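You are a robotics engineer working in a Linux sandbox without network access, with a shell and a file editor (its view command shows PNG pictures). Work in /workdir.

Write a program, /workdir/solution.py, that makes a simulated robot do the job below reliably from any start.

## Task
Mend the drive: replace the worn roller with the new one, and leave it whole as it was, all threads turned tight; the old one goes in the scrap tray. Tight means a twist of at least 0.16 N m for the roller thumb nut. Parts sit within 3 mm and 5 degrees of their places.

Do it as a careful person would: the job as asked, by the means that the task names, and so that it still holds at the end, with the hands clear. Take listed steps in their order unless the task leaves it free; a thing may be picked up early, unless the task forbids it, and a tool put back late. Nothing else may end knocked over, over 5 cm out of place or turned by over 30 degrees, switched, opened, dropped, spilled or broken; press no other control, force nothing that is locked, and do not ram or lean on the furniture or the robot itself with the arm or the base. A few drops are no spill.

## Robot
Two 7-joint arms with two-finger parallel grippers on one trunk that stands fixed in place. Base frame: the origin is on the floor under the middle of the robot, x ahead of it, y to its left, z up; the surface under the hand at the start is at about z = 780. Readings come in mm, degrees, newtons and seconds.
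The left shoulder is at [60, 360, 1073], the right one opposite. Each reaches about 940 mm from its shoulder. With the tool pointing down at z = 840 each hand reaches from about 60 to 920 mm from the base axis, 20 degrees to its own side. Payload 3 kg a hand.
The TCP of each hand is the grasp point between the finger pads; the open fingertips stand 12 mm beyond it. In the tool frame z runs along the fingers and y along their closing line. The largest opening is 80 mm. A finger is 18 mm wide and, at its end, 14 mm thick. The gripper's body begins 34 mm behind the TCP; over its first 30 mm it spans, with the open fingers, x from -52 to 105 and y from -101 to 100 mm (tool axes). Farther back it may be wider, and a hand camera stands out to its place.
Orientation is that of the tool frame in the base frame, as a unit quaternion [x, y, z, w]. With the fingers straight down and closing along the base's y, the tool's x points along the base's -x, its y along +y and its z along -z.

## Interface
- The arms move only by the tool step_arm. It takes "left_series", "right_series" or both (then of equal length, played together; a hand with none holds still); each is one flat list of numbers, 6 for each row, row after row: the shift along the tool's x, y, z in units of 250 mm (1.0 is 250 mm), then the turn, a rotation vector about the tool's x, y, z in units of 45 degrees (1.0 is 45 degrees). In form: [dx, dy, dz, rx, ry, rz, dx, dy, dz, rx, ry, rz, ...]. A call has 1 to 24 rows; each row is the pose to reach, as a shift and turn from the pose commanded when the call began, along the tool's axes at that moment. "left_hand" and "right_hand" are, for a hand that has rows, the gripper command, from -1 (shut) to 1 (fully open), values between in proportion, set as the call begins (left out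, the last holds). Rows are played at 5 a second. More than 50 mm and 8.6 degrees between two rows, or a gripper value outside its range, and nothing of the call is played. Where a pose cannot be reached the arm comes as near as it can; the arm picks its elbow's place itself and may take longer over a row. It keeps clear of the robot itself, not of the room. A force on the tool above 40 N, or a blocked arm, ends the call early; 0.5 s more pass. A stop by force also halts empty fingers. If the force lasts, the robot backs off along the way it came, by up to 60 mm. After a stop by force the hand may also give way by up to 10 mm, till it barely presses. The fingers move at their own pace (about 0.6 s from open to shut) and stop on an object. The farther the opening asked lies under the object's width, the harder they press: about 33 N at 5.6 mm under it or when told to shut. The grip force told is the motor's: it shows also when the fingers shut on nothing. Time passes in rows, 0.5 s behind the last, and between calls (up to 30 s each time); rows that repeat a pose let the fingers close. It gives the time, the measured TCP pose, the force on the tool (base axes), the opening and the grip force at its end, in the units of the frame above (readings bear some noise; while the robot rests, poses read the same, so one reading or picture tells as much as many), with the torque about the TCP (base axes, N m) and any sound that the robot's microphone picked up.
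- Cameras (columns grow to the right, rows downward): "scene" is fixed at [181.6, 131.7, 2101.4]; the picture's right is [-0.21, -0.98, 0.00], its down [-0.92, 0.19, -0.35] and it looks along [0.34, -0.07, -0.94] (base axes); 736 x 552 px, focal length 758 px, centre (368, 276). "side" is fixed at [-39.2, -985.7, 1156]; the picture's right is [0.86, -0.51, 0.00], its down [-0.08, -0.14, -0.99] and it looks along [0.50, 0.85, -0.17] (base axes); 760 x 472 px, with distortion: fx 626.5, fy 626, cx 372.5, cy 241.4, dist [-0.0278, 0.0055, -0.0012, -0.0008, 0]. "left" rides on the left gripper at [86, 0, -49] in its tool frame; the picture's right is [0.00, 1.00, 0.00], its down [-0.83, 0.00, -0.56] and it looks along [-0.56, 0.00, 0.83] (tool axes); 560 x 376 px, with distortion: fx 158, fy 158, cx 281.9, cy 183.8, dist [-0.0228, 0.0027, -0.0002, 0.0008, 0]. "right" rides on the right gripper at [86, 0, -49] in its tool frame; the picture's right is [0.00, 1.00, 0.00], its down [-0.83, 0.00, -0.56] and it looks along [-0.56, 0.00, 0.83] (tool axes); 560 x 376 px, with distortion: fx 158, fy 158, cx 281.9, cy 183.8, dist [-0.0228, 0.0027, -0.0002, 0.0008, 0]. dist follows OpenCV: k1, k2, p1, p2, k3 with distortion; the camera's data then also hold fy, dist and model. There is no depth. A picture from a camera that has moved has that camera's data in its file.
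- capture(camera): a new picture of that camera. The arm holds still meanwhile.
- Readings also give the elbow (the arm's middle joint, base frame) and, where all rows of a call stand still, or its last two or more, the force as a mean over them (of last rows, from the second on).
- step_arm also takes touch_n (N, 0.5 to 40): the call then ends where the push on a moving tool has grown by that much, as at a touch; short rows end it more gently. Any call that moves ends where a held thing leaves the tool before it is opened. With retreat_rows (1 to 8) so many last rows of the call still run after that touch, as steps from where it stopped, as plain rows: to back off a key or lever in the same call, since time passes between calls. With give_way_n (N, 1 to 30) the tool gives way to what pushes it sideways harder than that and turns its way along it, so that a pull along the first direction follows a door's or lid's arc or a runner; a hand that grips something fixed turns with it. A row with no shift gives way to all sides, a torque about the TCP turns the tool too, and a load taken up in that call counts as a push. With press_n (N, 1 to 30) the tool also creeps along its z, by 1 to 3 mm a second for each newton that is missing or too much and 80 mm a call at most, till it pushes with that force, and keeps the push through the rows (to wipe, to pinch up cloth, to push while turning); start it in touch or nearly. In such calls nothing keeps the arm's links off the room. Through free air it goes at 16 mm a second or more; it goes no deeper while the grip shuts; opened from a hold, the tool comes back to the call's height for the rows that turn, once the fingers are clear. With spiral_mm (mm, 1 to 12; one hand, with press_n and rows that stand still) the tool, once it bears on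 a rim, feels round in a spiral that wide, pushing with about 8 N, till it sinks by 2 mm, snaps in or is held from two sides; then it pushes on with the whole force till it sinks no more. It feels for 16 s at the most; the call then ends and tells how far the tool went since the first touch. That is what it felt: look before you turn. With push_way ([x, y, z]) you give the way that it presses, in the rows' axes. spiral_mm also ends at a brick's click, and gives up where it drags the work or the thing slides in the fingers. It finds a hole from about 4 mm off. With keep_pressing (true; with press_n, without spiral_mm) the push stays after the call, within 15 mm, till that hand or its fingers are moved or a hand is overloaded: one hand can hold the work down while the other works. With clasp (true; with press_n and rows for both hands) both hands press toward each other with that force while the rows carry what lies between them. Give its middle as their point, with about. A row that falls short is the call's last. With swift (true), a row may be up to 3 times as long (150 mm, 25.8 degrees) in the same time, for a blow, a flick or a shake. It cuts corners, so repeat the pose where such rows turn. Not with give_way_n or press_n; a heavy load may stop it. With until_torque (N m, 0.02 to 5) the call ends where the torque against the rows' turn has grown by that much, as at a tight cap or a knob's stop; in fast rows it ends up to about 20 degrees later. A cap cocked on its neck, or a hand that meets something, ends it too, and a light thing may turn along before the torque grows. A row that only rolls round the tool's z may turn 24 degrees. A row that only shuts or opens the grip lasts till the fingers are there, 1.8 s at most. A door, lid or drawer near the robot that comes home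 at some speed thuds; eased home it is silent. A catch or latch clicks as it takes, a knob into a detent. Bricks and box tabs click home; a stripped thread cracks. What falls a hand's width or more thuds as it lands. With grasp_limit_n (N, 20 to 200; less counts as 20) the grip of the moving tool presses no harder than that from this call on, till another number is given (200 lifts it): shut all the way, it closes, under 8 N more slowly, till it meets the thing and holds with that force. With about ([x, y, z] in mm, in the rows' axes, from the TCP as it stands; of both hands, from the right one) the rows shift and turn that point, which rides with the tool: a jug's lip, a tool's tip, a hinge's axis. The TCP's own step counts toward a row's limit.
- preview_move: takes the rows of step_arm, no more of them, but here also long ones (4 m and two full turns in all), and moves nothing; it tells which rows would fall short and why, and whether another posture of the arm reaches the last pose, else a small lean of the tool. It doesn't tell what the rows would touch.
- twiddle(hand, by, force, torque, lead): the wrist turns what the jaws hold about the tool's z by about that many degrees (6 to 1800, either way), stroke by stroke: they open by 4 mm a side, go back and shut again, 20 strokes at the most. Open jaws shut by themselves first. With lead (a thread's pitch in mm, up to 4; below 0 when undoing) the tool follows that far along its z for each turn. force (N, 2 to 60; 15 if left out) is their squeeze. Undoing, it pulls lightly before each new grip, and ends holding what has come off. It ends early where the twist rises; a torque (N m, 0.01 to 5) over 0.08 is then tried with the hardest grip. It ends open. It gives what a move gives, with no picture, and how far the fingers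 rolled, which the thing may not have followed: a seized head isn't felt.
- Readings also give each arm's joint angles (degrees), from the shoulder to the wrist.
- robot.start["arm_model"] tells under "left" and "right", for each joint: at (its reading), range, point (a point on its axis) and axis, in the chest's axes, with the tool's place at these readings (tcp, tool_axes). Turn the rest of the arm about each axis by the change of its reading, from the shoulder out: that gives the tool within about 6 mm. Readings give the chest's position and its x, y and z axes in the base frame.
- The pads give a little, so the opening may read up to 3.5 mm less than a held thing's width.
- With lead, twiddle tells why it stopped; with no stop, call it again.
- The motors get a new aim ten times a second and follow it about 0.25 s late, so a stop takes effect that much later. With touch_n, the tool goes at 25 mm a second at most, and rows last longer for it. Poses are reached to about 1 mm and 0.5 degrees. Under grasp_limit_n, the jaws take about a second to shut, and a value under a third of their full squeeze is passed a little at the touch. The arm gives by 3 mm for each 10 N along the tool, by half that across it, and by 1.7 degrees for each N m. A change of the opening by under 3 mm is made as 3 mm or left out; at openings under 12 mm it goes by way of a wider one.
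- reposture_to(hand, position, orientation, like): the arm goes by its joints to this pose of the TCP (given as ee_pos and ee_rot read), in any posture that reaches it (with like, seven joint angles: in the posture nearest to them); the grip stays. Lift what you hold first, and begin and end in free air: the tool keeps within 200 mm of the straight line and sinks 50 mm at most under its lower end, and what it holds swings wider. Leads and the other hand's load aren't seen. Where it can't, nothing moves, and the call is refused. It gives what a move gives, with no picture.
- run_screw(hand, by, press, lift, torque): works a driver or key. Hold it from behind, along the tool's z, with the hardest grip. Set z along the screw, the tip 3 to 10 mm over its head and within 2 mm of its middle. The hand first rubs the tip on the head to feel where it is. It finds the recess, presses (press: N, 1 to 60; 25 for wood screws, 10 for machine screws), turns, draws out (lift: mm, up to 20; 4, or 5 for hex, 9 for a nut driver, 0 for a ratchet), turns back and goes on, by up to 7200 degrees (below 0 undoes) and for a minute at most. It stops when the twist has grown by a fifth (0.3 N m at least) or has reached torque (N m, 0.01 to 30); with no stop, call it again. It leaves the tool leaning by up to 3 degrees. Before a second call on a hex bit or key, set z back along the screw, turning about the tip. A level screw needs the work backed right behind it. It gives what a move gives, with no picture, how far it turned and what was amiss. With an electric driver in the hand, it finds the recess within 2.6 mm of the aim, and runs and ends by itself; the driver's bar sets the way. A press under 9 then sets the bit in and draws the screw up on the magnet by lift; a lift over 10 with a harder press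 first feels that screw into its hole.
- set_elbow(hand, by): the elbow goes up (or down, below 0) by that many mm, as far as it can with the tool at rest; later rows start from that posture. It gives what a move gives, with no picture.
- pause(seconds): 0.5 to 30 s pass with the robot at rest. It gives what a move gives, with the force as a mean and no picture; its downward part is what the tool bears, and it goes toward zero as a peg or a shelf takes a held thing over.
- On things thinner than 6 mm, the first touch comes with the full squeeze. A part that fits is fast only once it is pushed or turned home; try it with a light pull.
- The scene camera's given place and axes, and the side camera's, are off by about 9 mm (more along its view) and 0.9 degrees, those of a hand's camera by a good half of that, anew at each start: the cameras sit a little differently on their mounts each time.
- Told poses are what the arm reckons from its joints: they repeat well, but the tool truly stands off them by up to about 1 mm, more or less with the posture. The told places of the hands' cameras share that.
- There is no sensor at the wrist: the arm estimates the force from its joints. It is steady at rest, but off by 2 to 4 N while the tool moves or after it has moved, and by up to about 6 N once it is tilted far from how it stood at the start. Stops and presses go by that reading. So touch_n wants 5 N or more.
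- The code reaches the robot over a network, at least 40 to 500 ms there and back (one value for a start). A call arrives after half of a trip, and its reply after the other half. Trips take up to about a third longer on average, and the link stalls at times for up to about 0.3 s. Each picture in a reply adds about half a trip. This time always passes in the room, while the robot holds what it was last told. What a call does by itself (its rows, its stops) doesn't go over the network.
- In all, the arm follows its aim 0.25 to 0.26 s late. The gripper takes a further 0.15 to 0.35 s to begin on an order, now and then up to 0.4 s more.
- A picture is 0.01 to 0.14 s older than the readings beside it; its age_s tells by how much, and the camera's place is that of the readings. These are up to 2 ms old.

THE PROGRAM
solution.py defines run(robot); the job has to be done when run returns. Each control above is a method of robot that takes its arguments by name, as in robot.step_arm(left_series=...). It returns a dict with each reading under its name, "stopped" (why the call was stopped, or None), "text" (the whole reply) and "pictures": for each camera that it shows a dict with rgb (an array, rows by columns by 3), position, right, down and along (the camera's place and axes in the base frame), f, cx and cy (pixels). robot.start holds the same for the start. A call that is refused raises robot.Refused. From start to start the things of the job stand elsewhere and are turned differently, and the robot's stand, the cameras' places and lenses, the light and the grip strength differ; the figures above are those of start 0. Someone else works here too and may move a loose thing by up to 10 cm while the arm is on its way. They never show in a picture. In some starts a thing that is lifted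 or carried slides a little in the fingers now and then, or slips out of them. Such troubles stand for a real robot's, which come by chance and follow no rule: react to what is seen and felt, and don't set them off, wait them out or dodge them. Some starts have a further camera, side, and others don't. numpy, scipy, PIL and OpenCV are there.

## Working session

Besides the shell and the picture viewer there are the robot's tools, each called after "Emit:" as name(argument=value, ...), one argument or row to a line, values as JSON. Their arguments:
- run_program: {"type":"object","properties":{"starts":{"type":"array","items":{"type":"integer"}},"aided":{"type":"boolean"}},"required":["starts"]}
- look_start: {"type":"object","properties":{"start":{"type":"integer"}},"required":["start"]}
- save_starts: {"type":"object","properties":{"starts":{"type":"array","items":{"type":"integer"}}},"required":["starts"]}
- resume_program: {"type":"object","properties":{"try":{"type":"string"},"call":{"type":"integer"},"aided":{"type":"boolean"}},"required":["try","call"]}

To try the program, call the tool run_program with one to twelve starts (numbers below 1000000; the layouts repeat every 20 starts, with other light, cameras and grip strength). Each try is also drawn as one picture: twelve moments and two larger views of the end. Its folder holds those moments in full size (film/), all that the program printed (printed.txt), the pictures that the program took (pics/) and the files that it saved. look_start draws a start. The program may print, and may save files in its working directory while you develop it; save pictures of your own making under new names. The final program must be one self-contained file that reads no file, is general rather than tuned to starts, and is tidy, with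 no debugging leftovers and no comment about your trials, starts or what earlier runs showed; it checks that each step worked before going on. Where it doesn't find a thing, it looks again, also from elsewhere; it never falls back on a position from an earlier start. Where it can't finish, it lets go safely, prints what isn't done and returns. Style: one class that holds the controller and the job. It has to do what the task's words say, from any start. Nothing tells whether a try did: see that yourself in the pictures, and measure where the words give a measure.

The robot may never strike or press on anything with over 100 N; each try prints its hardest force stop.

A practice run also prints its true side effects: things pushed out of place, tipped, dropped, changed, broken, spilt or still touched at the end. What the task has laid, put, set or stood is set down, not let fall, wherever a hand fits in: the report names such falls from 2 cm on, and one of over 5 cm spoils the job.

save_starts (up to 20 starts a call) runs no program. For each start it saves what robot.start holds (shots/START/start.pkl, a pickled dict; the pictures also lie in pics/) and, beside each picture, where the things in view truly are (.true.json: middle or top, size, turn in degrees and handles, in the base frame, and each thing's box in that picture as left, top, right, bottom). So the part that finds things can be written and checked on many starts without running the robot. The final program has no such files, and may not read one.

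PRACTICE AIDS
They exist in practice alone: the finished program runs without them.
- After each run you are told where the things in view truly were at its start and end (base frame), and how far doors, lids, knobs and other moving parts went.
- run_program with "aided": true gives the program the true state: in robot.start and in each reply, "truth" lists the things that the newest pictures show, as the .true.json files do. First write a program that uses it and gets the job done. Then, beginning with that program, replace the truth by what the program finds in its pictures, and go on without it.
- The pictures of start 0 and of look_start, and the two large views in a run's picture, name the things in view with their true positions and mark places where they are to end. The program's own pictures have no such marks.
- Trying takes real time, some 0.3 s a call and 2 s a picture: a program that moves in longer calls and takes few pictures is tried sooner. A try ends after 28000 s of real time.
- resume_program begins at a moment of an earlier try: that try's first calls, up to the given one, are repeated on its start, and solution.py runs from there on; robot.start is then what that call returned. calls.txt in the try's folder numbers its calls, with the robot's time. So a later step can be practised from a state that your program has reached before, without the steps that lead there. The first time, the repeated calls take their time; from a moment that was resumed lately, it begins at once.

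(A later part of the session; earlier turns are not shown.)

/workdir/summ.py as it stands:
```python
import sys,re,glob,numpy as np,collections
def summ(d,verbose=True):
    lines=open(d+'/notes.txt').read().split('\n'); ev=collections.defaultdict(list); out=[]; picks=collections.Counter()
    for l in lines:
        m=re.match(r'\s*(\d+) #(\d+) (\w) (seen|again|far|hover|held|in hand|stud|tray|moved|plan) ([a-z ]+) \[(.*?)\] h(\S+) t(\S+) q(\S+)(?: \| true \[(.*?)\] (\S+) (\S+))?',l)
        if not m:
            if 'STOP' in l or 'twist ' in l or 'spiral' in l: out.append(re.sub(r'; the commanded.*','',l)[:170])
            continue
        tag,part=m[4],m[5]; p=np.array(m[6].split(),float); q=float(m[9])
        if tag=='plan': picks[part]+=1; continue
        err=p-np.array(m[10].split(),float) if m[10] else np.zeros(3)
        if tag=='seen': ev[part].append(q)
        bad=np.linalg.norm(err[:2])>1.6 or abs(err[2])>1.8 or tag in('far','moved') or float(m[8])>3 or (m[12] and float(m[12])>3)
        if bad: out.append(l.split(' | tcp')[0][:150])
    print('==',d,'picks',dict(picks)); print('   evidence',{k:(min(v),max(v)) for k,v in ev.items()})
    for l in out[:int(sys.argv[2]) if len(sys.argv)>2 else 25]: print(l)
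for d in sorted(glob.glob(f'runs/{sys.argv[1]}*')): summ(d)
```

View /workdir/runs/013_start7/film.png

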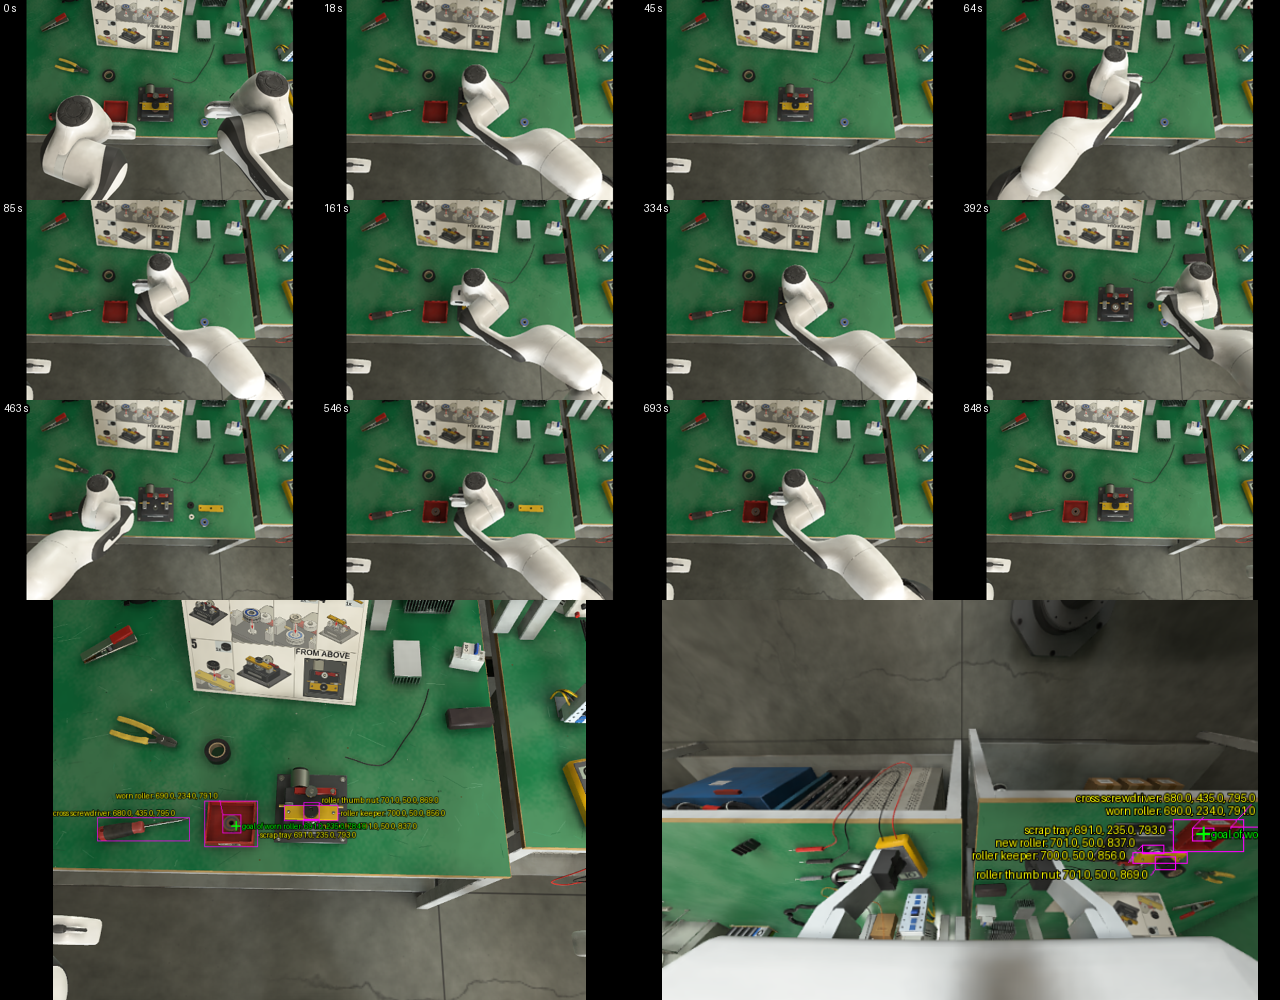

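Emit:
run_program(
  starts=[8,9,10,11,14,15,17,19],
  aided=true,
)

```text
start 8: the program ran to its end; ended at 824 s after 348 calls; force stops 0; side effects: none; picture: runs/014_start8/film.png
truly, at the start (base frame, mm): new roller middle [645.0, -218.0, 787.0], turned 15.0 degrees; roller spacer middle [601.0, 50.0, 848.0], turned -90.0 degrees; roller keeper middle [601.0, 50.0, 856.0], turned -90.0 degrees; roller thumb nut middle [601.0, 50.0, 869.0], turned -90.0 degrees; worn roller middle [601.0, 50.0, 837.0], turned -90.0 degrees; scrap tray top [590.0, 235.0, 784.0], turned -90.0 degrees; scrap tray middle [590.0, 235.0, 793.0], turned -90.0 degrees; cross screwdriver middle [580.0, 435.0, 795.0], turned -77.0 degrees; insulating tape middle [774.0, 283.0, 789.0], turned -111.0 degrees
truly, at the end (base frame, mm): new roller middle [601.0, 50.0, 837.0], turned 14.0 degrees; roller spacer middle [601.0, 50.0, 848.0], turned -90.0 degrees; roller keeper middle [601.0, 50.0, 856.0], turned -90.0 degrees; roller thumb nut middle [601.0, 50.0, 869.0], turned 97.0 degrees; worn roller middle [590.0, 235.0, 791.0], turned -85.0 degrees; scrap tray top [591.0, 235.0, 784.0], turned -90.0 degrees; cross screwdriver middle [580.0, 435.0, 795.0], turned -77.0 degrees; scrap tray middle [591.0, 235.0, 793.0], turned -90.0 degrees
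truly, parts that move: circuit breaker lever turns from 0 (shut) to 50 (open) degrees: -0 at the start, -0 to -0 on the way, -0 at the end
The new roller is fitted, the thumb nut is tight and the worn roller lies in the scrap tray.

start 9: the program ran to its end; ended at 781 s after 360 calls; force stops 0; side effects: none; picture: runs/014_start9/film.png
truly, at the start (base frame, mm): new roller middle [769.0, -193.0, 787.0], turned -35.0 degrees; roller keeper middle [751.0, 0.0, 856.0], turned -90.0 degrees; roller thumb nut middle [751.0, 0.0, 869.0], turned -90.0 degrees; worn roller middle [751.0, 0.0, 837.0], turned -90.0 degrees; scrap tray top [740.0, 185.0, 784.0], turned -90.0 degrees; scrap tray middle [740.0, 185.0, 793.0], turned -90.0 degrees; cross screwdriver middle [730.0, 385.0, 795.0], turned -77.0 degrees
truly, at the end (base frame, mm): new roller middle [751.0, 0.0, 837.0], turned -56.0 degrees; roller keeper middle [751.0, -1.0, 856.0], turned -90.0 degrees; roller thumb nut middle [751.0, 0.0, 869.0], turned -93.0 degrees; worn roller middle [740.0, 185.0, 791.0], turned -90.0 degrees; scrap tray top [740.0, 185.0, 784.0], turned -90.0 degrees; cross screwdriver middle [730.0, 385.0, 795.0], turned -77.0 degrees
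truly, parts that move: circuit breaker lever turns from 0 (shut) to 50 (open) degrees: -0 at the start, -0 to -0 on the way, -0 at the end
The new roller is fitted, the thumb nut is tight and the worn roller lies in the scrap tray.

start 10: the program ran to its end; ended at 820 s after 346 calls; force stops 0; side effects: none; picture: runs/014_start10/film.png
truly, at the start (base frame, mm): new roller middle [490.0, -44.0, 787.0], turned 36.0 degrees; roller keeper middle [551.0, 100.0, 856.0], turned -90.0 degrees; roller thumb nut middle [551.0, 100.0, 869.0], turned -90.0 degrees; worn roller middle [551.0, 100.0, 837.0], turned -90.0 degrees; scrap tray top [540.0, 285.0, 784.0], turned -90.0 degrees; cross screwdriver middle [530.0, 485.0, 795.0], turned -77.0 degrees; scrap tray middle [540.0, 285.0, 793.0], turned -90.0 degrees; hook-up wire middle [778.0, -113.0, 781.0]; insulating tape middle [723.0, 333.0, 789.0], turned -111.0 degrees; pliers middle [759.0, 521.0, 788.0], turned -108.0 degrees; bit case middle [830.0, -295.0, 794.0], turned -85.0 degrees; drive leaflet middle [908.0, 160.0, 913.0], turned -95.0 degrees
truly, at the end (base frame, mm): new roller middle [551.0, 100.0, 837.0], turned 7.0 degrees; roller spacer middle [551.0, 100.0, 848.0], turned -90.0 degrees; roller keeper middle [551.0, 100.0, 856.0], turned -89.0 degrees; roller thumb nut middle [551.0, 100.0, 869.0], turned -102.0 degrees; worn roller middle [540.0, 285.0, 791.0], turned -90.0 degrees; scrap tray top [540.0, 285.0, 784.0], turned -90.0 degrees; cross screwdriver middle [530.0, 485.0, 795.0], turned -77.0 degrees; scrap tray middle [540.0, 285.0, 793.0], turned -90.0 degrees; insulating tape middle [723.0, 333.0, 789.0], turned -111.0 degrees; pliers middle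 [759.0, 521.0, 788.0], turned -108.0 degrees
truly, parts that move: circuit breaker lever turns from 0 (shut) to 50 (open) degrees: -0 at the start, -0 to -0 on the way, -0 at the end
The new roller is fitted, the thumb nut is tight and the worn roller lies in the scrap tray.

start 11: the program ran to its end; ended at 725 s after 343 calls; force stops 0; side effects: none; picture: runs/014_start11/film.png
truly, at the start (base frame, mm): new roller middle [677.0, -278.0, 787.0], turned -114.0 degrees; roller keeper middle [601.0, -50.0, 856.0], turned -90.0 degrees; roller thumb nut middle [601.0, -50.0, 869.0], turned -90.0 degrees; worn roller middle [601.0, -50.0, 837.0], turned -90.0 degrees; scrap tray top [590.0, 135.0, 784.0], turned -90.0 degrees; scrap tray middle [590.0, 135.0, 793.0], turned -90.0 degrees; cross screwdriver middle [580.0, 335.0, 795.0], turned -77.0 degrees; insulating tape middle [773.0, 183.0, 789.0], turned -111.0 degrees; pliers middle [809.0, 371.0, 788.0], turned -108.0 degrees; hook-up wire middle [828.0, -263.0, 781.0]; bit case middle [880.0, -445.0, 794.0], turned -85.0 degrees
truly, at the end (base frame, mm): new roller middle [601.0, -50.0, 837.0], turned -114.0 degrees; roller keeper middle [601.0, -50.0, 856.0], turned -90.0 degrees; roller thumb nut middle [601.0, -50.0, 869.0], turned 90.0 degrees; worn roller middle [591.0, 134.0, 791.0], turned -90.0 degrees; scrap tray top [590.0, 135.0, 784.0], turned -90.0 degrees; cross screwdriver middle [580.0, 335.0, 795.0], turned -77.0 degrees
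The new roller is fitted, the thumb nut is tight and the worn roller lies in the scrap tray.

start 14: the program ran to its end; ended at 807 s after 347 calls; force stops 0; side effects: none; picture: runs/014_start14/film.png
truly, at the start (base frame, mm): new roller middle [663.0, -218.0, 787.0], turned -40.0 degrees; roller spacer middle [601.0, -50.0, 848.0], turned -90.0 degrees; roller keeper middle [601.0, -50.0, 856.0], turned -90.0 degrees; roller thumb nut middle [601.0, -50.0, 869.0], turned -90.0 degrees; worn roller middle [601.0, -50.0, 837.0], turned -90.0 degrees; scrap tray top [590.0, 135.0, 784.0], turned -90.0 degrees; scrap tray middle [590.0, 135.0, 793.0], turned -90.0 degrees; cross screwdriver middle [580.0, 335.0, 795.0], turned -77.0 degrees; insulating tape middle [773.0, 183.0, 789.0], turned -111.0 degrees; pliers middle [809.0, 371.0, 788.0], turned -108.0 degrees; drive leaflet middle [958.0, 28.0, 913.0], turned -90.0 degrees
truly, at the end (base frame, mm): new roller middle [601.0, -50.0, 837.0], turned -100.0 degrees; roller spacer middle [601.0, -50.0, 848.0], turned -90.0 degrees; roller keeper middle [601.0, -50.0, 856.0], turned -90.0 degrees; roller thumb nut middle [601.0, -50.0, 869.0], turned -101.0 degrees; worn roller middle [590.0, 134.0, 791.0], turned -90.0 degrees; scrap tray top [590.0, 135.0, 784.0], turned -90.0 degrees; cross screwdriver middle [580.0, 335.0, 795.0], turned -77.0 degrees
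truly, parts that move: circuit breaker lever turns from 0 (shut) to 50 (open) degrees: -0 at the start, -0 to -0 on the way, -0 at the end
   STOP t=526 right [601.1, -50.6, 857.1] 23.2 stopped in row 3 (right hand): it sank and bears again, or is held from two sides; the commanded pose is now t
The new roller is fitted, the thumb nut is tight and the worn roller lies in the scrap tray.

start 15: the program ran to its end; ended at 741 s after 342 calls; force stops 0; side effects: none; picture: runs/014_start15/film.png
truly, at the start (base frame, mm): new roller middle [633.0, -140.0, 787.0], turned 56.0 degrees; roller keeper middle [651.0, 0.0, 856.0], turned -90.0 degrees; roller thumb nut middle [651.0, 0.0, 869.0], turned -90.0 degrees; worn roller middle [651.0, 0.0, 837.0], turned -90.0 degrees; scrap tray top [640.0, 185.0, 784.0], turned -90.0 degrees; scrap tray middle [640.0, 185.0, 793.0], turned -90.0 degrees; cross screwdriver middle [630.0, 385.0, 795.0], turned -77.0 degrees; insulating tape middle [824.0, 233.0, 789.0], turned -111.0 degrees; pliers middle [859.0, 421.0, 788.0], turned -108.0 degrees
truly, at the end (base frame, mm): new roller middle [651.0, 0.0, 837.0], turned -14.0 degrees; roller spacer middle [651.0, 0.0, 848.0], turned -80.0 degrees; roller keeper middle [651.0, 0.0, 856.0], turned -90.0 degrees; roller thumb nut middle [651.0, 0.0, 869.0], turned 90.0 degrees; worn roller middle [640.0, 186.0, 791.0], turned -90.0 degrees; scrap tray top [641.0, 185.0, 784.0], turned -90.0 degrees; cross screwdriver middle [630.0, 385.0, 795.0], turned -77.0 degrees; scrap tray middle [641.0, 185.0, 793.0], turned -90.0 degrees
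truly, parts that move: circuit breaker lever turns from 0 (shut) to 50 (open) degrees: -0 at the start, -0 to -0 on the way, -0 at the end
The new roller is fitted, the thumb nut is tight and the worn roller lies in the scrap tray.

start 17: the program ran to its end; ended at 900 s after 368 calls; force stops 0; side effects: none; picture: runs/014_start17/film.png
truly, at the start (base frame, mm): new roller middle [808.0, -235.0, 787.0], turned -79.0 degrees; roller keeper middle [701.0, -50.0, 856.0], turned -90.0 degrees; roller thumb nut middle [701.0, -50.0, 869.0], turned -90.0 degrees; worn roller middle [701.0, -50.0, 837.0], turned -90.0 degrees; scrap tray top [690.0, 135.0, 784.0], turned -90.0 degrees; cross screwdriver middle [680.0, 335.0, 795.0], turned -77.0 degrees; scrap tray middle [690.0, 135.0, 793.0], turned -90.0 degrees
truly, at the end (base frame, mm): new roller middle [701.0, -50.0, 837.0], turned -78.0 degrees; roller keeper middle [701.0, -50.0, 856.0], turned -90.0 degrees; roller thumb nut middle [701.0, -50.0, 869.0], turned -103.0 degrees; worn roller middle [689.0, 135.0, 791.0], turned -90.0 degrees; scrap tray top [690.0, 135.0, 784.0], turned -90.0 degrees; cross screwdriver middle [680.0, 335.0, 795.0], turned -77.0 degrees
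truly, parts that move: circuit breaker lever turns from 0 (shut) to 50 (open) degrees: -0 at the start, -0 to -0 on the way, -0 at the end
The new roller is fitted, the thumb nut is tight and the worn roller lies in the scrap tray.

start 19: the program ran to its end; ended at 767 s after 348 calls; force stops 0; side effects: none; picture: runs/014_start19/film.png
truly, at the start (base frame, mm): new roller middle [719.0, -332.0, 787.0], turned 152.0 degrees; roller spacer middle [701.0, -50.0, 848.0], turned -90.0 degrees; roller keeper middle [701.0, -50.0, 856.0], turned -90.0 degrees; roller thumb nut middle [701.0, -50.0, 869.0], turned -90.0 degrees; worn roller middle [701.0, -50.0, 837.0], turned -90.0 degrees; scrap tray top [690.0, 135.0, 784.0], turned -90.0 degrees; scrap tray middle [690.0, 135.0, 793.0], turned -90.0 degrees; cross screwdriver middle [680.0, 335.0, 795.0], turned -77.0 degrees
truly, at the end (base frame, mm): new roller middle [701.0, -50.0, 837.0], turned 152.0 degrees; roller spacer middle [701.0, -50.0, 848.0], turned -79.0 degrees; roller keeper middle [701.0, -50.0, 856.0], turned -90.0 degrees; roller thumb nut middle [701.0, -50.0, 869.0], turned -102.0 degrees; worn roller middle [689.0, 135.0, 791.0], turned -90.0 degrees; scrap tray top [690.0, 135.0, 784.0], turned -90.0 degrees; cross screwdriver middle [680.0, 335.0, 795.0], turned -77.0 degrees
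truly, parts that move: circuit breaker lever turns from 0 (shut) to 50 (open) degrees: -0 at the start, -0 to -0 on the way, -0 at the end
   STOP t=497 right [700.9, -49.6, 857.7] 22.8 stopped in row 3 (right hand): it sank and bears again, or is held from two sides; the commanded pose is now t
The new roller is fitted, the thumb nut is tight and the worn roller lies in the scrap tray.
```

```bash
cd /workdir && python summ.py 014 | cut -c1-170
```

```text
== runs/014_start10 picks {'thumb nut': 2, 'keeper': 2, 'spacer': 2, 'worn roller': 1, 'new roller': 1}
   evidence {'thumb nut': (0.7, 0.87), 'keeper': (0.78, 0.96), 'spacer': (0.61, 0.9), 'scrap tray': (0.86, 0.88), 'worn roller': (0.61, 0.71), 'new roller': (0.64, 0.85)}
 454 #45 l tray scrap tray [539.5 285.6 792.2] h0.3 t3.2 q0.64 | true [540 285 793] -90.0 0
 790 #77 r twiddle | tcp [550.5, 99.7, 874.8] w48.1 ['fingers rolled: 673.0', 'strokes: 6', 'stopped: the twist at the wrist rose to the torque asked for']
 807 #79 r twist 0.01 [0.   0.37 0.25] | tcp [550.7, 100.4, 875.3] w48.1
== runs/014_start11 picks {'thumb nut': 2, 'keeper': 2, 'spacer': 2, 'worn roller': 1, 'new roller': 1}
   evidence {'thumb nut': (0.67, 0.86), 'keeper': (0.77, 0.82), 'spacer': (0.58, 0.83), 'scrap tray': (0.8, 0.81), 'worn roller': (0.47, 0.53), 'new roller': (0.69, 0.83)
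 388 #44 r tray scrap tray [588.1 135.1 792.1] h-0.0 t1.0 q0.57 | true [590 135 793] -90.0 0
 696 #76 r twiddle | tcp [600.9, -49.8, 875.5] w49.0 ['fingers rolled: 683.0', 'strokes: 7', 'stopped: the twist at the wrist rose to the torque asked for']
 714 #78 r twist -0.01 [0.   0.22 0.24 0.4  0.25] | tcp [601.8, -49.7, 875.9] w47.9
== runs/014_start14 picks {'thumb nut': 2, 'keeper': 2, 'spacer': 2, 'worn roller': 1, 'new roller': 1}
   evidence {'thumb nut': (0.68, 0.89), 'keeper': (0.77, 0.9), 'spacer': (0.66, 0.88), 'scrap tray': (0.83, 0.85), 'worn roller': (0.57, 0.67), 'new roller': (0.68, 0.85)
 442 #45 r tray scrap tray [589.3 137.2 794. ] h0.3 t6.9 q0.59 | true [590 135 793] -90.0 0
   STOP t=526 right [601.1, -50.6, 857.1] 23.2 stopped in row 3 (right hand): it sank and bears again, or is held from two sides
 526 #61 r spiral | tcp [601.1, -50.6, 857.1] w23.2 ['the right tool went since the first touch: [-0.7, -0.5, -12.9]', 'stopped in row 3 (right hand): it sank and bears a
 775 #78 r twiddle | tcp [601.0, -50.1, 876.5] w47.9 ['fingers rolled: 682.0', 'strokes: 7', 'stopped: the twist at the wrist rose to the torque asked for']
 794 #80 r twist 0.16 [0.   0.47 0.43] | tcp [601.4, -49.9, 876.0] w48.3
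== runs/014_start15 picks {'thumb nut': 2, 'keeper': 2, 'spacer': 2, 'worn roller': 1, 'new roller': 1}
   evidence {'thumb nut': (0.67, 0.91), 'keeper': (0.8, 0.91), 'spacer': (0.6, 0.88), 'scrap tray': (0.81, 0.83), 'worn roller': (0.58, 0.73), 'new roller': (0.64, 0.85)}
 154 #20 r stud thumb nut [651.9   0.2 873.7] h0.1 t0.0 q0.82 | true [651   0 871] -90.0 0
 299 #23 r seen thumb nut [ 664.6 -200.   789.9] h-0.1 t0.0 q0.88 | true [ 664 -200  788] 91.0 0
 305 #25 r seen keeper [651.6   0.1 858. ] h0.1 t0.0 q0.80 | true [651   0 856] -90.0 0
 315 #27 r hover keeper [651.5   0.  858. ] h0.0 t0.0 q0.81 | true [651   0 856] -90.0 0
 319 #28 r held keeper [651.4   0.5 858. ] h0.1 t0.0 q0.70 | true [651   0 856] -90.0 0
 444 #53 r in hand new roller [652.6   0.1 838.4] h-70.2 t0.2 q0.63 | true [651   0 837] -14.0 0
 474 #60 r in hand spacer [651.4   0.6 849.9] h-70.1 t0.3 q0.63 | true [651   0 848] -80.0 0
 507 #67 r in hand keeper [651.6  -0.1 857.9] h0.1 t0.2 q0.80 | true [651   0 856] -90.0 0
 514 #69 r seen keeper [651.8  -0.2 857.9] h0.1 t0.0 q0.82 | true [651   0 856] -90.0 0
 521 #71 r seen thumb nut [ 664.5 -200.2  790. ] h0.0 t0.0 q0.91 | true [ 664 -200  788] 91.0 0
 648 #76 r stud thumb nut [651.9   0.2 872.9] h0.1 t0.0 q0.72 | true [651   0 871] 90.0 0
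 714 #76 r twiddle | tcp [651.5, 0.2, 878.1] w48.3 ['fingers rolled: 678.0', 'strokes: 7', 'stopped: the twist at the wrist rose to the torque asked for']
 730 #78 r twist 0.01 [0.   0.36 0.4 ] | tcp [652.1, 0.6, 877.1] w47.9
== runs/014_start17 picks {'thumb nut': 2, 'keeper': 2, 'spacer': 2, 'worn roller': 1, 'new roller': 1}
   evidence {'thumb nut': (0.69, 0.84), 'keeper': (0.83, 0.89), 'spacer': (0.63, 0.87), 'scrap tray': (0.22, 0.88), 'worn roller': (0.54, 0.68), 'new roller': (0.74, 0.85
 453 #40 l seen scrap tray [689.6  80.2 793.4] h-0.5 t0.0 q0.22 | true [690 135 793] -90.0 0
 466 #42 r far scrap tray [689.6 133.4 793.8] h0.1 t0.0 q0.86 | true [690 135 793] -90.0 0
 504 #49 l tray scrap tray [688.  134.3 793.3] h-0.4 t0.0 q0.53 | true [690 135 793] -90.0 0
 865 #81 r twiddle | tcp [701.2, -50.3, 877.4] w47.9 ['fingers rolled: 677.0', 'strokes: 7', 'stopped: the twist at the wrist rose to the torque asked for']
 885 #83 r twist -0.12 [0.   0.56 0.3 ] | tcp [701.0, -50.1, 875.7] w48.2
== runs/014_start19 picks {'thumb nut': 2, 'keeper': 2, 'spacer': 2, 'worn roller': 1, 'new roller': 1}
   evidence {'thumb nut': (0.64, 0.87), 'keeper': (0.81, 0.86), 'spacer': (0.62, 0.86), 'scrap tray': (0.8, 0.87), 'worn roller': (0.65, 0.79), 'new roller': (0.65, 0.82)
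   STOP t=497 right [700.9, -49.6, 857.7] 22.8 stopped in row 3 (right hand): it sank and bears again, or is held from two sides
 497 #61 r spiral | tcp [700.9, -49.6, 857.7] w22.8 ['the right tool went since the first touch: [-0.2, 0.0, -12.7]', 'stopped in row 3 (right hand): it sank and bears ag
 736 #78 r twiddle | tcp [701.0, -49.7, 876.2] w47.9 ['fingers rolled: 678.0', 'strokes: 7', 'stopped: the twist at the wrist rose to the torque asked for']
 755 #80 r twist 0.01 [0.   0.4  0.19 0.11 0.36 0.49] | tcp [701.0, -50.4, 875.8] w47.5
== runs/014_start8 picks {'thumb nut': 2, 'keeper': 2, 'spacer': 2, 'worn roller': 1, 'new roller': 1}
   evidence {'thumb nut': (0.73, 0.82), 'keeper': (0.79, 0.85), 'spacer': (0.69, 0.88), 'scrap tray': (0.8, 0.87), 'worn roller': (0.6, 0.74), 'new roller': (0.69, 0.86)}
 438 #44 l tray scrap tray [587.8 234.9 793.4] h-0.1 t0.0 q0.55 | true [590 235 793] -90.0 0
 788 #76 r twiddle | tcp [601.0, 49.2, 875.7] w48.4 ['fingers rolled: 678.0', 'strokes: 7', 'stopped: the twist at the wrist rose to the torque asked for']
 809 #78 r twist 0.00 [0.   0.62 0.33] | tcp [601.2, 49.7, 875.5] w48.0
== runs/014_start9 picks {'thumb nut': 2, 'keeper': 2, 'spacer': 2, 'worn roller': 1, 'new roller': 1}
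   evidence {'thumb nut': (0.75, 0.87), 'keeper': (0.71, 0.86), 'spacer': (0.54, 0.8), 'scrap tray': (0.85, 0.87), 'worn roller': (0.59, 0.74), 'new roller': (0.59, 0.83)
 425 #45 l tray scrap tray [741.7 184.9 792.8] h-0.4 t0.0 q0.59 | true [740 185 793] -90.0 0
 436 #47 l seen scrap tray [741.8 184.5 792.5] h-0.4 t0.0 q0.85 | true [740 185 793] -90.0 0
 748 #77 r twiddle | tcp [750.9, -0.0, 876.3] w49.1 ['fingers rolled: 673.0', 'strokes: 6', 'stopped: the twist at the wrist rose to the torque asked for']
 770 #79 r twist 0.11 [0.   0.34 0.23 0.75 0.12 0.05 0.3  0.46] | tcp [751.4, -0.1, 875.2] w48.0
```

```bash
cd /workdir && ls runs/014_start10 runs/014_start10/film | head -40; tail -5 runs/014_start10/calls.txt | cut -c1-200; grep -n "spacer" runs/014_start14/notes.txt runs/014_start19/notes.txt runs/013_start5/notes.txt runs/013_start6/notes.txt | cut -c1-200 | grep -E "in hand|held"
```

```text
runs/014_start10:
calls.txt
film
film.png
log.pkl
notes.txt
pics
printed.txt
solution.py

runs/014_start10/film:
00_0s.png
01_17s.png
02_37s.png
03_65s.png
04_82s.png
05_161s.png
06_315s.png
07_371s.png
08_436s.png
09_543s.png
10_667s.png
11_820s.png
342 813.7 s step_arm
343 814.6 s step_arm
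344 814.9 s capture
345 816.7 s step_arm
346 820.1 s step_arm
runs/014_start14/notes.txt:38: 395 #36 r held spacer [601.2 -50.2 849.1] h-0.0 t0.0 q0.67 | true [601 -50 848] -90.0 0 | tcp [600.8, -50.4, 858.9] w22.8
runs/014_start14/notes.txt:57: 513 #60 r held spacer [ 601.5 -201.3  785. ] h0.0 t0.0 q0.84 | true [ 602 -201  784] -20.0 0 | tcp [601.7, -200.9, 792.9] w23.2
runs/014_start14/notes.txt:58: 522 #61 r in hand spacer [601.1 -50.1 862.7] h-70.1 t0.1 q0.70 | true [602 -50 861] -90.0 0 | tcp [601.6, -50.2, 870.1] w23.2
runs/014_start14/notes.txt:61: 527 #62 r in hand spacer [600.8 -50.7 849.6] h-70.1 t0.2 q0.69 | true [601 -50 848] -90.0 0 | tcp [601.2, -50.6, 857.1] w23.2
runs/014_start19/notes.txt:38: 372 #36 r held spacer [701.  -49.3 848.5] h-0.0 t0.0 q0.57 | true [701 -50 848] -90.0 0 | tcp [700.5, -49.9, 858.5] w22.8
runs/014_start19/notes.txt:57: 485 #60 r held spacer [ 682.7 -200.5  784.5] h-0.0 t0.0 q0.81 | true [ 683 -200  784] 0.0 0 | tcp [683.1, -200.5, 793.6] w22.8
runs/014_start19/notes.txt:58: 494 #61 r in hand spacer [701.1 -49.4 861.3] h-79.5 t0.2 q0.48 | true [702 -50 861] -79.0 0 | tcp [701.0, -49.7, 870.1] w22.8
runs/014_start19/notes.txt:61: 498 #62 r in hand spacer [700.9 -49.1 848.9] h-79.6 t0.2 q0.55 | true [701 -50 848] -79.0 0 | tcp [700.9, -49.6, 857.7] w22.8
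runs/013_start5/notes.txt:38: 415 #36 r held spacer [700.8 -50.8 848.7] h-0.0 t0.0 q0.67 | true [701 -50 848] -90.0 0 | tcp [701.8, -50.3, 858.2] w22.8
runs/013_start5/notes.txt:57: 550 #60 r held spacer [ 677.6 -233.4  784.9] h0.0 t0.0 q0.90 | true [ 678 -233  784] -120.0 0 | tcp [677.6, -233.3, 793.5] w22.8
runs/013_start5/notes.txt:58: 563 #61 r in hand spacer [701.6 -50.2 861. ] h19.5 t0.1 q0.69 | true [702 -50 861] -101.0 0 | tcp [701.5, -50.1, 870.2] w22.8
runs/013_start5/notes.txt:61: 567 #62 r in hand spacer [701.3 -50.7 848.4] h19.5 t0.3 q0.73 | true [701 -50 848] -101.0 0 | tcp [701.3, -50.3, 857.5] w22.8
runs/013_start6/notes.txt:36: 370 #35 r held spacer [ 600.4 -100.6  848.5] h-0.0 t0.0 q0.63 | true [ 601 -100  848] -90.0 0 | tcp [600.7, -100.5, 858.6] w22.8
runs/013_start6/notes.txt:55: 483 #59 r held spacer [ 586.6 -251.3  784. ] h100.0 t0.0 q0.85 | true [ 587 -251  784] 10.0 0 | tcp [586.8, -250.9, 793.3] w22.8
runs/013_start6/notes.txt:56: 495 #60 r in hand spacer [ 600.7 -100.5  860.8] h40.4 t0.1 q0.59 | true [ 602 -100  860] -50.0 0 | tcp [601.1, -100.3, 869.6] w22.8
runs/013_start6/notes.txt:59: 502 #61 r in hand spacer [ 599.7 -100.6  848.5] h40.4 t0.7 q0.61 | true [ 601 -100  848] -50.0 0 | tcp [599.9, -100.7, 857.0] w22.8
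```

```bash
cd /workdir && for d in runs/013* runs/014*; do echo -n "$d: "; grep -E "thumb nut" $d/notes.txt | tac | awk '/in hand/{print; exit} {print}' | tac | sed -E 's/^ *[0-9]+ #[0-9]+ . (in hand|stud|seen).*true \[[^]]* ([0-9]+)\] (\S+).*/\2:\3/' | tr '\n' ' '; echo; done; grep -h "twist" runs/013_start7/notes.txt | head; sed -n 1,12p runs/014_start9/printed.txt
```

```text
runs/013_start5: 876:-89.0 874:-89.0 871:-89.0 869:-79.0 869:-86.0 869:-86.0 869:-89.0 
runs/013_start6: 876:90.0 874:89.0 871:88.0 869:94.0 869:94.0 869:89.0 
runs/013_start7: 876:-99.0 874:-101.0 871:-102.0 869:-96.0 869:-96.0 869:-99.0 
runs/014_start10: 876:-101.0 874:-102.0 871:-102.0 869:-98.0 869:-98.0 869:-102.0 
runs/014_start11: 876:90.0 874:90.0 871:90.0 869:95.0 869:95.0 869:90.0 
runs/014_start14: 876:-101.0 874:-102.0 871:-103.0 869:-100.0 869:-100.0 869:-101.0 
runs/014_start15: 876:90.0 874:91.0 871:90.0 869:96.0 869:96.0 869:90.0 
runs/014_start17: 876:-103.0 874:-103.0 871:-104.0 869:-101.0 869:-101.0 869:-103.0 
runs/014_start19: 876:-102.0 874:-103.0 871:-103.0 869:-100.0 869:-100.0 869:-102.0 
runs/014_start8: 876:98.0 874:100.0 871:100.0 869:98.0 869:98.0 869:97.0 
runs/014_start9: 876:-92.0 874:-92.0 871:-92.0 869:-87.0 869:-87.0 869:-93.0 
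 814 #89 r twiddle | tcp [700.8, 49.5, 876.6] w48.1 ['fingers rolled: 678.0', 'strokes: 6', 'stopped: the twist at the wrist rose to the torque asked for']
 835 #91 r twist 0.10 [0.   0.3  0.19 0.25 0.47 0.26] | tcp [700.2, 50.0, 875.9] w47.8
The new roller is fitted, the thumb nut is tight and the worn roller lies in the scrap tray.
```

Emit:
run_program(
  starts=[20,21,22,23,24,25,26,27,32,33,36,38],
  aided=true,
)

```text
start 20: the program ran to its end; ended at 802 s after 346 calls; force stops 0; side effects: none; picture: runs/015_start20/film.png
truly, at the start (base frame, mm): new roller middle [616.0, -185.0, 787.0], turned 161.0 degrees; roller spacer middle [601.0, -50.0, 848.0], turned -90.0 degrees; roller keeper middle [601.0, -50.0, 856.0], turned -90.0 degrees; roller thumb nut middle [601.0, -50.0, 869.0], turned -90.0 degrees; worn roller middle [601.0, -50.0, 837.0], turned -90.0 degrees; scrap tray top [590.0, 135.0, 784.0], turned -90.0 degrees; scrap tray middle [590.0, 135.0, 793.0], turned -90.0 degrees; cross screwdriver middle [580.0, 335.0, 795.0], turned -77.0 degrees; hook-up wire middle [828.0, -263.0, 781.0]; insulating tape middle [774.0, 183.0, 789.0], turned -111.0 degrees; bit case middle [880.0, -445.0, 794.0], turned -85.0 degrees
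truly, at the end (base frame, mm): new roller middle [601.0, -51.0, 837.0], turned 81.0 degrees; roller spacer middle [601.0, -50.0, 848.0], turned -89.0 degrees; roller keeper middle [601.0, -51.0, 856.0], turned -90.0 degrees; roller thumb nut middle [601.0, -50.0, 869.0], turned -102.0 degrees; worn roller middle [590.0, 135.0, 791.0], turned -90.0 degrees; scrap tray top [591.0, 136.0, 784.0], turned -90.0 degrees; cross screwdriver middle [580.0, 335.0, 795.0], turned -77.0 degrees
truly, parts that move: circuit breaker lever turns from 0 (shut) to 50 (open) degrees: -0 at the start, -0 to -0 on the way, -0 at the end
The new roller is fitted, the thumb nut is tight and the worn roller lies in the scrap tray.

start 21: the program ran to its end; ended at 833 s after 367 calls; force stops 0; side effects: none; picture: runs/015_start21/film.png
truly, at the start (base frame, mm): new roller middle [645.0, -229.0, 787.0], turned 134.0 degrees; roller keeper middle [701.0, -50.0, 856.0], turned -90.0 degrees; roller thumb nut middle [701.0, -50.0, 869.0], turned -90.0 degrees; worn roller middle [701.0, -50.0, 837.0], turned -90.0 degrees; scrap tray top [690.0, 135.0, 784.0], turned -90.0 degrees; scrap tray middle [690.0, 135.0, 793.0], turned -90.0 degrees; cross screwdriver middle [680.0, 335.0, 795.0], turned -77.0 degrees
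truly, at the end (base frame, mm): new roller middle [701.0, -50.0, 837.0], turned 134.0 degrees; roller spacer middle [701.0, -51.0, 848.0], turned -90.0 degrees; roller keeper middle [702.0, -50.0, 856.0], turned -90.0 degrees; roller thumb nut middle [701.0, -50.0, 869.0], turned -92.0 degrees; worn roller middle [690.0, 135.0, 791.0], turned -90.0 degrees; scrap tray top [690.0, 135.0, 784.0], turned -90.0 degrees; cross screwdriver middle [680.0, 335.0, 795.0], turned -77.0 degrees
truly, parts that move: circuit breaker lever turns from 0 (shut) to 50 (open) degrees: -0 at the start, -0 to -0 on the way, -0 at the end
   STOP t=622 right [701.4, -51.0, 883.7] 31.2 stopped in row 3 (right hand): it sank and bears again, or is held from two sides; the commanded pose is now t
The new roller is fitted, the thumb nut is tight and the worn roller lies in the scrap tray.

start 22: the program ran to its end; ended at 735 s after 333 calls; force stops 0; side effects: none; picture: runs/015_start22/film.png
truly, at the start (base frame, mm): new roller middle [655.0, -232.0, 787.0], turned -54.0 degrees; roller keeper middle [601.0, -100.0, 856.0], turned -90.0 degrees; roller thumb nut middle [601.0, -100.0, 869.0], turned -90.0 degrees; worn roller middle [601.0, -100.0, 837.0], turned -90.0 degrees; scrap tray top [590.0, 85.0, 784.0], turned -90.0 degrees; scrap tray middle [590.0, 85.0, 793.0], turned -90.0 degrees; insulating tape middle [774.0, 133.0, 789.0], turned -111.0 degrees; cross screwdriver middle [580.0, 285.0, 795.0], turned -77.0 degrees; hook-up wire middle [828.0, -313.0, 781.0]; pliers middle [809.0, 321.0, 788.0], turned -108.0 degrees; drive leaflet middle [957.0, -61.0, 913.0], turned -92.0 degrees; bit case middle [880.0, -495.0, 794.0], turned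 -85.0 degrees
truly, at the end (base frame, mm): new roller middle [601.0, -100.0, 837.0], turned -145.0 degrees; roller keeper middle [601.0, -100.0, 856.0], turned -90.0 degrees; roller thumb nut middle [601.0, -100.0, 869.0], turned 90.0 degrees; worn roller middle [590.0, 85.0, 791.0], turned -90.0 degrees; scrap tray top [590.0, 85.0, 784.0], turned -90.0 degrees; cross screwdriver middle [580.0, 285.0, 795.0], turned -77.0 degrees
truly, parts that move: circuit breaker lever turns from 0 (shut) to 50 (open) degrees: -0 at the start, -0 to -0 on the way, -0 at the end
   STOP t=359 right [583.6, -231.2, 892.2] 0.0 stopped in row 9 (right hand): the held thing left the tool; the commanded pose is now the measured one
The new roller is fitted, the thumb nut is tight and the worn roller lies in the scrap tray.

start 23: the program ran to its end; ended at 860 s after 382 calls; force stops 0; side effects: none; picture: runs/015_start23/film.png
truly, at the start (base frame, mm): new roller middle [603.0, 22.0, 787.0], turned 98.0 degrees; roller spacer middle [701.0, 0.0, 848.0], turned -90.0 degrees; roller keeper middle [701.0, 0.0, 856.0], turned -90.0 degrees; roller thumb nut middle [701.0, 0.0, 869.0], turned -90.0 degrees; worn roller middle [701.0, 0.0, 837.0], turned -90.0 degrees; scrap tray top [690.0, 185.0, 784.0], turned -90.0 degrees; scrap tray middle [690.0, 185.0, 793.0], turned -90.0 degrees; cross screwdriver middle [680.0, 385.0, 795.0], turned -77.0 degrees
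truly, at the end (base frame, mm): new roller middle [701.0, 0.0, 837.0], turned 98.0 degrees; roller spacer middle [701.0, 0.0, 848.0], turned -79.0 degrees; roller keeper middle [701.0, 0.0, 856.0], turned -90.0 degrees; roller thumb nut middle [701.0, 0.0, 869.0], turned -96.0 degrees; worn roller middle [690.0, 185.0, 791.0], turned -90.0 degrees; scrap tray top [691.0, 185.0, 784.0], turned -90.0 degrees; cross screwdriver middle [680.0, 385.0, 795.0], turned -77.0 degrees
truly, parts that move: circuit breaker lever turns from 0 (shut) to 50 (open) degrees: -0 at the start, -0 to -0 on the way, -0 at the end
   STOP t=449 left [701.4, -1.2, 876.8] 28.2 stopped in row 7 (left hand): the held thing left the tool; the commanded pose is now the measured one
The new roller is fitted, the thumb nut is tight and the worn roller lies in the scrap tray.

start 24: the program ran to its end; ended at 774 s after 346 calls; force stops 0; side effects: none; picture: runs/015_start24/film.png
truly, at the start (base frame, mm): new roller middle [674.0, -209.0, 787.0], turned 169.0 degrees; roller spacer middle [701.0, 0.0, 848.0], turned -90.0 degrees; roller keeper middle [701.0, 0.0, 856.0], turned -90.0 degrees; roller thumb nut middle [701.0, 0.0, 869.0], turned -90.0 degrees; worn roller middle [701.0, 0.0, 837.0], turned -90.0 degrees; scrap tray top [690.0, 185.0, 784.0], turned -90.0 degrees; scrap tray middle [690.0, 185.0, 793.0], turned -90.0 degrees; cross screwdriver middle [680.0, 385.0, 795.0], turned -77.0 degrees
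truly, at the end (base frame, mm): new roller middle [701.0, 0.0, 837.0], turned 169.0 degrees; roller spacer middle [702.0, 0.0, 848.0], turned -75.0 degrees; roller keeper middle [701.0, -1.0, 856.0], turned -90.0 degrees; roller thumb nut middle [701.0, 0.0, 869.0], turned -99.0 degrees; worn roller middle [690.0, 185.0, 791.0], turned -90.0 degrees; scrap tray top [691.0, 185.0, 784.0], turned -90.0 degrees; cross screwdriver middle [680.0, 385.0, 795.0], turned -77.0 degrees
truly, parts that move: circuit breaker lever turns from 0 (shut) to 50 (open) degrees: -0 at the start, -0 to -0 on the way, -0 at the end
The new roller is fitted, the thumb nut is tight and the worn roller lies in the scrap tray.

start 25: the program ran to its end; ended at 768 s after 351 calls; force stops 0; side effects: none; picture: runs/015_start25/film.png
truly, at the start (base frame, mm): new roller middle [743.0, -226.0, 787.0], turned 114.0 degrees; roller keeper middle [701.0, -50.0, 856.0], turned -90.0 degrees; roller thumb nut middle [701.0, -50.0, 869.0], turned -90.0 degrees; worn roller middle [701.0, -50.0, 837.0], turned -90.0 degrees; scrap tray top [690.0, 135.0, 784.0], turned -90.0 degrees; scrap tray middle [690.0, 135.0, 793.0], turned -90.0 degrees; cross screwdriver middle [680.0, 335.0, 795.0], turned -77.0 degrees; insulating tape middle [874.0, 183.0, 789.0], turned -111.0 degrees
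truly, at the end (base frame, mm): new roller middle [701.0, -50.0, 837.0], turned 64.0 degrees; roller keeper middle [702.0, -50.0, 856.0], turned -90.0 degrees; roller thumb nut middle [701.0, -50.0, 869.0], turned -102.0 degrees; worn roller middle [690.0, 135.0, 791.0], turned -90.0 degrees; scrap tray top [690.0, 135.0, 784.0], turned -90.0 degrees; cross screwdriver middle [680.0, 335.0, 795.0], turned -77.0 degrees
truly, parts that move: circuit breaker lever turns from 0 (shut) to 50 (open) degrees: -0 at the start, -0 to -0 on the way, -0 at the end
The new roller is fitted, the thumb nut is tight and the worn roller lies in the scrap tray.

start 26: the program ran to its end; ended at 799 s after 388 calls; force stops 0; side effects: none; picture: runs/015_start26/film.png
truly, at the start (base frame, mm): new roller middle [632.0, -283.0, 787.0], turned 70.0 degrees; roller keeper middle [601.0, -100.0, 856.0], turned -90.0 degrees; roller thumb nut middle [601.0, -100.0, 869.0], turned -90.0 degrees; worn roller middle [601.0, -100.0, 837.0], turned -90.0 degrees; scrap tray top [590.0, 85.0, 784.0], turned -90.0 degrees; scrap tray middle [590.0, 85.0, 793.0], turned -90.0 degrees; cross screwdriver middle [580.0, 285.0, 795.0], turned -77.0 degrees
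truly, at the end (base frame, mm): new roller middle [601.0, -100.0, 837.0], turned 43.0 degrees; roller spacer middle [602.0, -100.0, 848.0], turned -100.0 degrees; roller keeper middle [601.0, -100.0, 856.0], turned -90.0 degrees; roller thumb nut middle [601.0, -100.0, 869.0], turned -103.0 degrees; worn roller middle [590.0, 85.0, 791.0], turned -90.0 degrees; scrap tray top [590.0, 85.0, 784.0], turned -90.0 degrees; cross screwdriver middle [580.0, 285.0, 795.0], turned -77.0 degrees
truly, parts that move: circuit breaker lever turns from 0 (shut) to 50 (open) degrees: -0 at the start, -0 to -0 on the way, -0 at the end
   STOP t=318 right [600.4, -338.8, 843.0] 17.4 stopped in row 10 (right hand): the held thing left the tool; the commanded pose is now the measured one
   STOP t=532 right [632.3, -212.7, 902.8] 0.0 stopped in row 5 (right hand): the held thing left the tool; the commanded pose is now the measured one
The new roller is fitted, the thumb nut is tight and the worn roller lies in the scrap tray.

start 27: the program ran to its end; ended at 882 s after 390 calls; force stops 0; side effects: none; picture: runs/015_start27/film.png
truly, at the start (base frame, mm): new roller middle [649.0, -177.0, 787.0], turned -122.0 degrees; roller spacer middle [701.0, 50.0, 848.0], turned -90.0 degrees; roller keeper middle [701.0, 50.0, 856.0], turned -90.0 degrees; roller thumb nut middle [701.0, 50.0, 869.0], turned -90.0 degrees; worn roller middle [701.0, 50.0, 837.0], turned -90.0 degrees; scrap tray top [690.0, 235.0, 784.0], turned -90.0 degrees; scrap tray middle [690.0, 235.0, 793.0], turned -90.0 degrees; cross screwdriver middle [680.0, 435.0, 795.0], turned -77.0 degrees
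truly, at the end (base frame, mm): new roller middle [701.0, 50.0, 837.0], turned -122.0 degrees; roller spacer middle [701.0, 50.0, 848.0], turned -110.0 degrees; roller keeper middle [700.0, 50.0, 856.0], turned -90.0 degrees; roller thumb nut middle [701.0, 50.0, 869.0], turned 121.0 degrees; worn roller middle [689.0, 246.0, 791.0], turned -1.0 degrees; scrap tray top [691.0, 249.0, 784.0], turned -89.0 degrees; cross screwdriver middle [680.0, 435.0, 795.0], turned -77.0 degrees; scrap tray middle [691.0, 249.0, 793.0], turned -89.0 degrees
truly, parts that move: circuit breaker lever turns from 0 (shut) to 50 (open) degrees: -0 at the start, -0 to -0 on the way, -0 at the end
   STOP t=310 right [710.3, -95.5, 881.7] 21.4 stopped in row 12 (right hand): the held thing left the tool; the commanded pose is now the measured one
   STOP t=442 left [691.1, 230.3, 851.1] 0.0 stopped in row 5 (left hand): the held thing left the tool; the commanded pose is now the measured one
   STOP t=590 right [701.6, 49.5, 857.0] 22.6 stopped in row 3 (right hand): it sank and bears again, or is held from two sides; the commanded pose is now t
The new roller is fitted, the thumb nut is tight and the worn roller lies in the scrap tray.

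start 32: the program ran to its end; ended at 887 s after 364 calls; force stops 0; side effects: none; picture: runs/015_start32/film.png
truly, at the start (base frame, mm): new roller middle [584.0, -25.0, 790.0], turned 90.0 degrees; roller spacer middle [651.0, -50.0, 848.0], turned -90.0 degrees; roller keeper middle [651.0, -50.0, 856.0], turned -90.0 degrees; roller thumb nut middle [651.0, -50.0, 869.0], turned -90.0 degrees; worn roller middle [651.0, -50.0, 837.0], turned -90.0 degrees; scrap tray top [640.0, 135.0, 784.0], turned -90.0 degrees; scrap tray middle [640.0, 135.0, 793.0], turned -90.0 degrees; cross screwdriver middle [630.0, 335.0, 795.0], turned -77.0 degrees; insulating tape middle [823.0, 183.0, 789.0], turned -111.0 degrees
truly, at the end (base frame, mm): new roller middle [651.0, -50.0, 837.0], turned 90.0 degrees; roller spacer middle [651.0, -50.0, 848.0], turned -80.0 degrees; roller keeper middle [652.0, -50.0, 856.0], turned -90.0 degrees; roller thumb nut middle [651.0, -50.0, 869.0], turned 11.0 degrees; worn roller middle [639.0, 135.0, 791.0], turned -90.0 degrees; scrap tray top [641.0, 135.0, 784.0], turned -90.0 degrees; cross screwdriver middle [630.0, 335.0, 795.0], turned -77.0 degrees
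truly, parts that move: circuit breaker lever turns from 0 (shut) to 50 (open) degrees: -0 at the start, -0 to -0 on the way, -0 at the end
   STOP t=523 right [651.2, -49.8, 843.9] 39.6 stopped in row 3 (right hand): it sank and bears again, or is held from two sides; the commanded pose is now t
The new roller is fitted, the thumb nut is tight and the worn roller lies in the scrap tray.

start 33: the program ran to its end; ended at 752 s after 341 calls; force stops 0; side effects: none; picture: runs/015_start33/film.png
truly, at the start (base frame, mm): new roller middle [644.0, -149.0, 787.0], turned -93.0 degrees; roller keeper middle [551.0, 0.0, 856.0], turned -90.0 degrees; roller thumb nut middle [551.0, 0.0, 869.0], turned -90.0 degrees; worn roller middle [551.0, 0.0, 837.0], turned -90.0 degrees; scrap tray top [540.0, 185.0, 784.0], turned -90.0 degrees; scrap tray middle [540.0, 185.0, 793.0], turned -90.0 degrees; cross screwdriver middle [530.0, 385.0, 795.0], turned -77.0 degrees; insulating tape middle [724.0, 233.0, 789.0], turned -111.0 degrees
truly, at the end (base frame, mm): new roller middle [551.0, 0.0, 837.0], turned -172.0 degrees; roller keeper middle [551.0, -1.0, 856.0], turned -90.0 degrees; roller thumb nut middle [551.0, 0.0, 869.0], turned 91.0 degrees; worn roller middle [540.0, 185.0, 791.0], turned -90.0 degrees; scrap tray top [540.0, 185.0, 784.0], turned -90.0 degrees; cross screwdriver middle [530.0, 385.0, 795.0], turned -77.0 degrees; scrap tray middle [540.0, 185.0, 793.0], turned -90.0 degrees; pliers middle [759.0, 421.0, 788.0], turned -108.0 degrees
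truly, parts that move: circuit breaker lever turns from 0 (shut) to 50 (open) degrees: -0 at the start, -0 to -0 on the way, -0 at the end
The new roller is fitted, the thumb nut is tight and the worn roller lies in the scrap tray.

start 36: the program ran to its end; ended at 807 s after 373 calls; force stops 0; side effects: none; picture: runs/015_start36/film.png
truly, at the start (base frame, mm): new roller middle [662.0, -70.0, 787.0], turned -78.0 degrees; roller keeper middle [601.0, 100.0, 856.0], turned -90.0 degrees; roller thumb nut middle [601.0, 100.0, 869.0], turned -90.0 degrees; worn roller middle [601.0, 100.0, 837.0], turned -90.0 degrees; scrap tray top [590.0, 285.0, 784.0], turned -90.0 degrees; scrap tray middle [590.0, 285.0, 793.0], turned -90.0 degrees; hook-up wire middle [828.0, -113.0, 781.0]; cross screwdriver middle [580.0, 485.0, 795.0], turned -77.0 degrees; bit case middle [880.0, -295.0, 794.0], turned -85.0 degrees; insulating tape middle [774.0, 333.0, 789.0], turned -111.0 degrees
truly, at the end (base frame, mm): new roller middle [601.0, 100.0, 837.0], turned -75.0 degrees; roller keeper middle [601.0, 100.0, 856.0], turned -90.0 degrees; roller thumb nut middle [601.0, 100.0, 869.0], turned -102.0 degrees; worn roller middle [590.0, 285.0, 791.0], turned -90.0 degrees; scrap tray top [590.0, 285.0, 784.0], turned -90.0 degrees; cross screwdriver middle [580.0, 485.0, 795.0], turned -77.0 degrees; scrap tray middle [590.0, 285.0, 793.0], turned -90.0 degrees
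truly, parts that move: circuit breaker lever turns from 0 (shut) to 50 (open) degrees: -0 at the start, -0 to -0 on the way, -0 at the end
The new roller is fitted, the thumb nut is tight and the worn roller lies in the scrap tray.

start 38: the program ran to its end; ended at 763 s after 354 calls; force stops 0; side effects: none; picture: runs/015_start38/film.png
truly, at the start (base frame, mm): new roller middle [703.0, -197.0, 787.0], turned 83.0 degrees; roller keeper middle [751.0, -50.0, 856.0], turned -90.0 degrees; roller thumb nut middle [751.0, -50.0, 869.0], turned -90.0 degrees; worn roller middle [751.0, -50.0, 837.0], turned -90.0 degrees; scrap tray top [740.0, 135.0, 784.0], turned -90.0 degrees; scrap tray middle [740.0, 135.0, 793.0], turned -90.0 degrees; cross screwdriver middle [730.0, 335.0, 795.0], turned -77.0 degrees
truly, at the end (base frame, mm): new roller middle [751.0, -51.0, 837.0], turned 43.0 degrees; roller spacer middle [751.0, -50.0, 848.0], turned -89.0 degrees; roller keeper middle [752.0, -50.0, 856.0], turned -90.0 degrees; roller thumb nut middle [751.0, -50.0, 869.0], turned -94.0 degrees; worn roller middle [739.0, 135.0, 791.0], turned -90.0 degrees; scrap tray top [740.0, 135.0, 784.0], turned -90.0 degrees; cross screwdriver middle [730.0, 335.0, 795.0], turned -77.0 degrees
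truly, parts that move: circuit breaker lever turns from 0 (shut) to 50 (open) degrees: -0 at the start, -0 to -0 on the way, -0 at the end
The new roller is fitted, the thumb nut is tight and the worn roller lies in the scrap tray.
```

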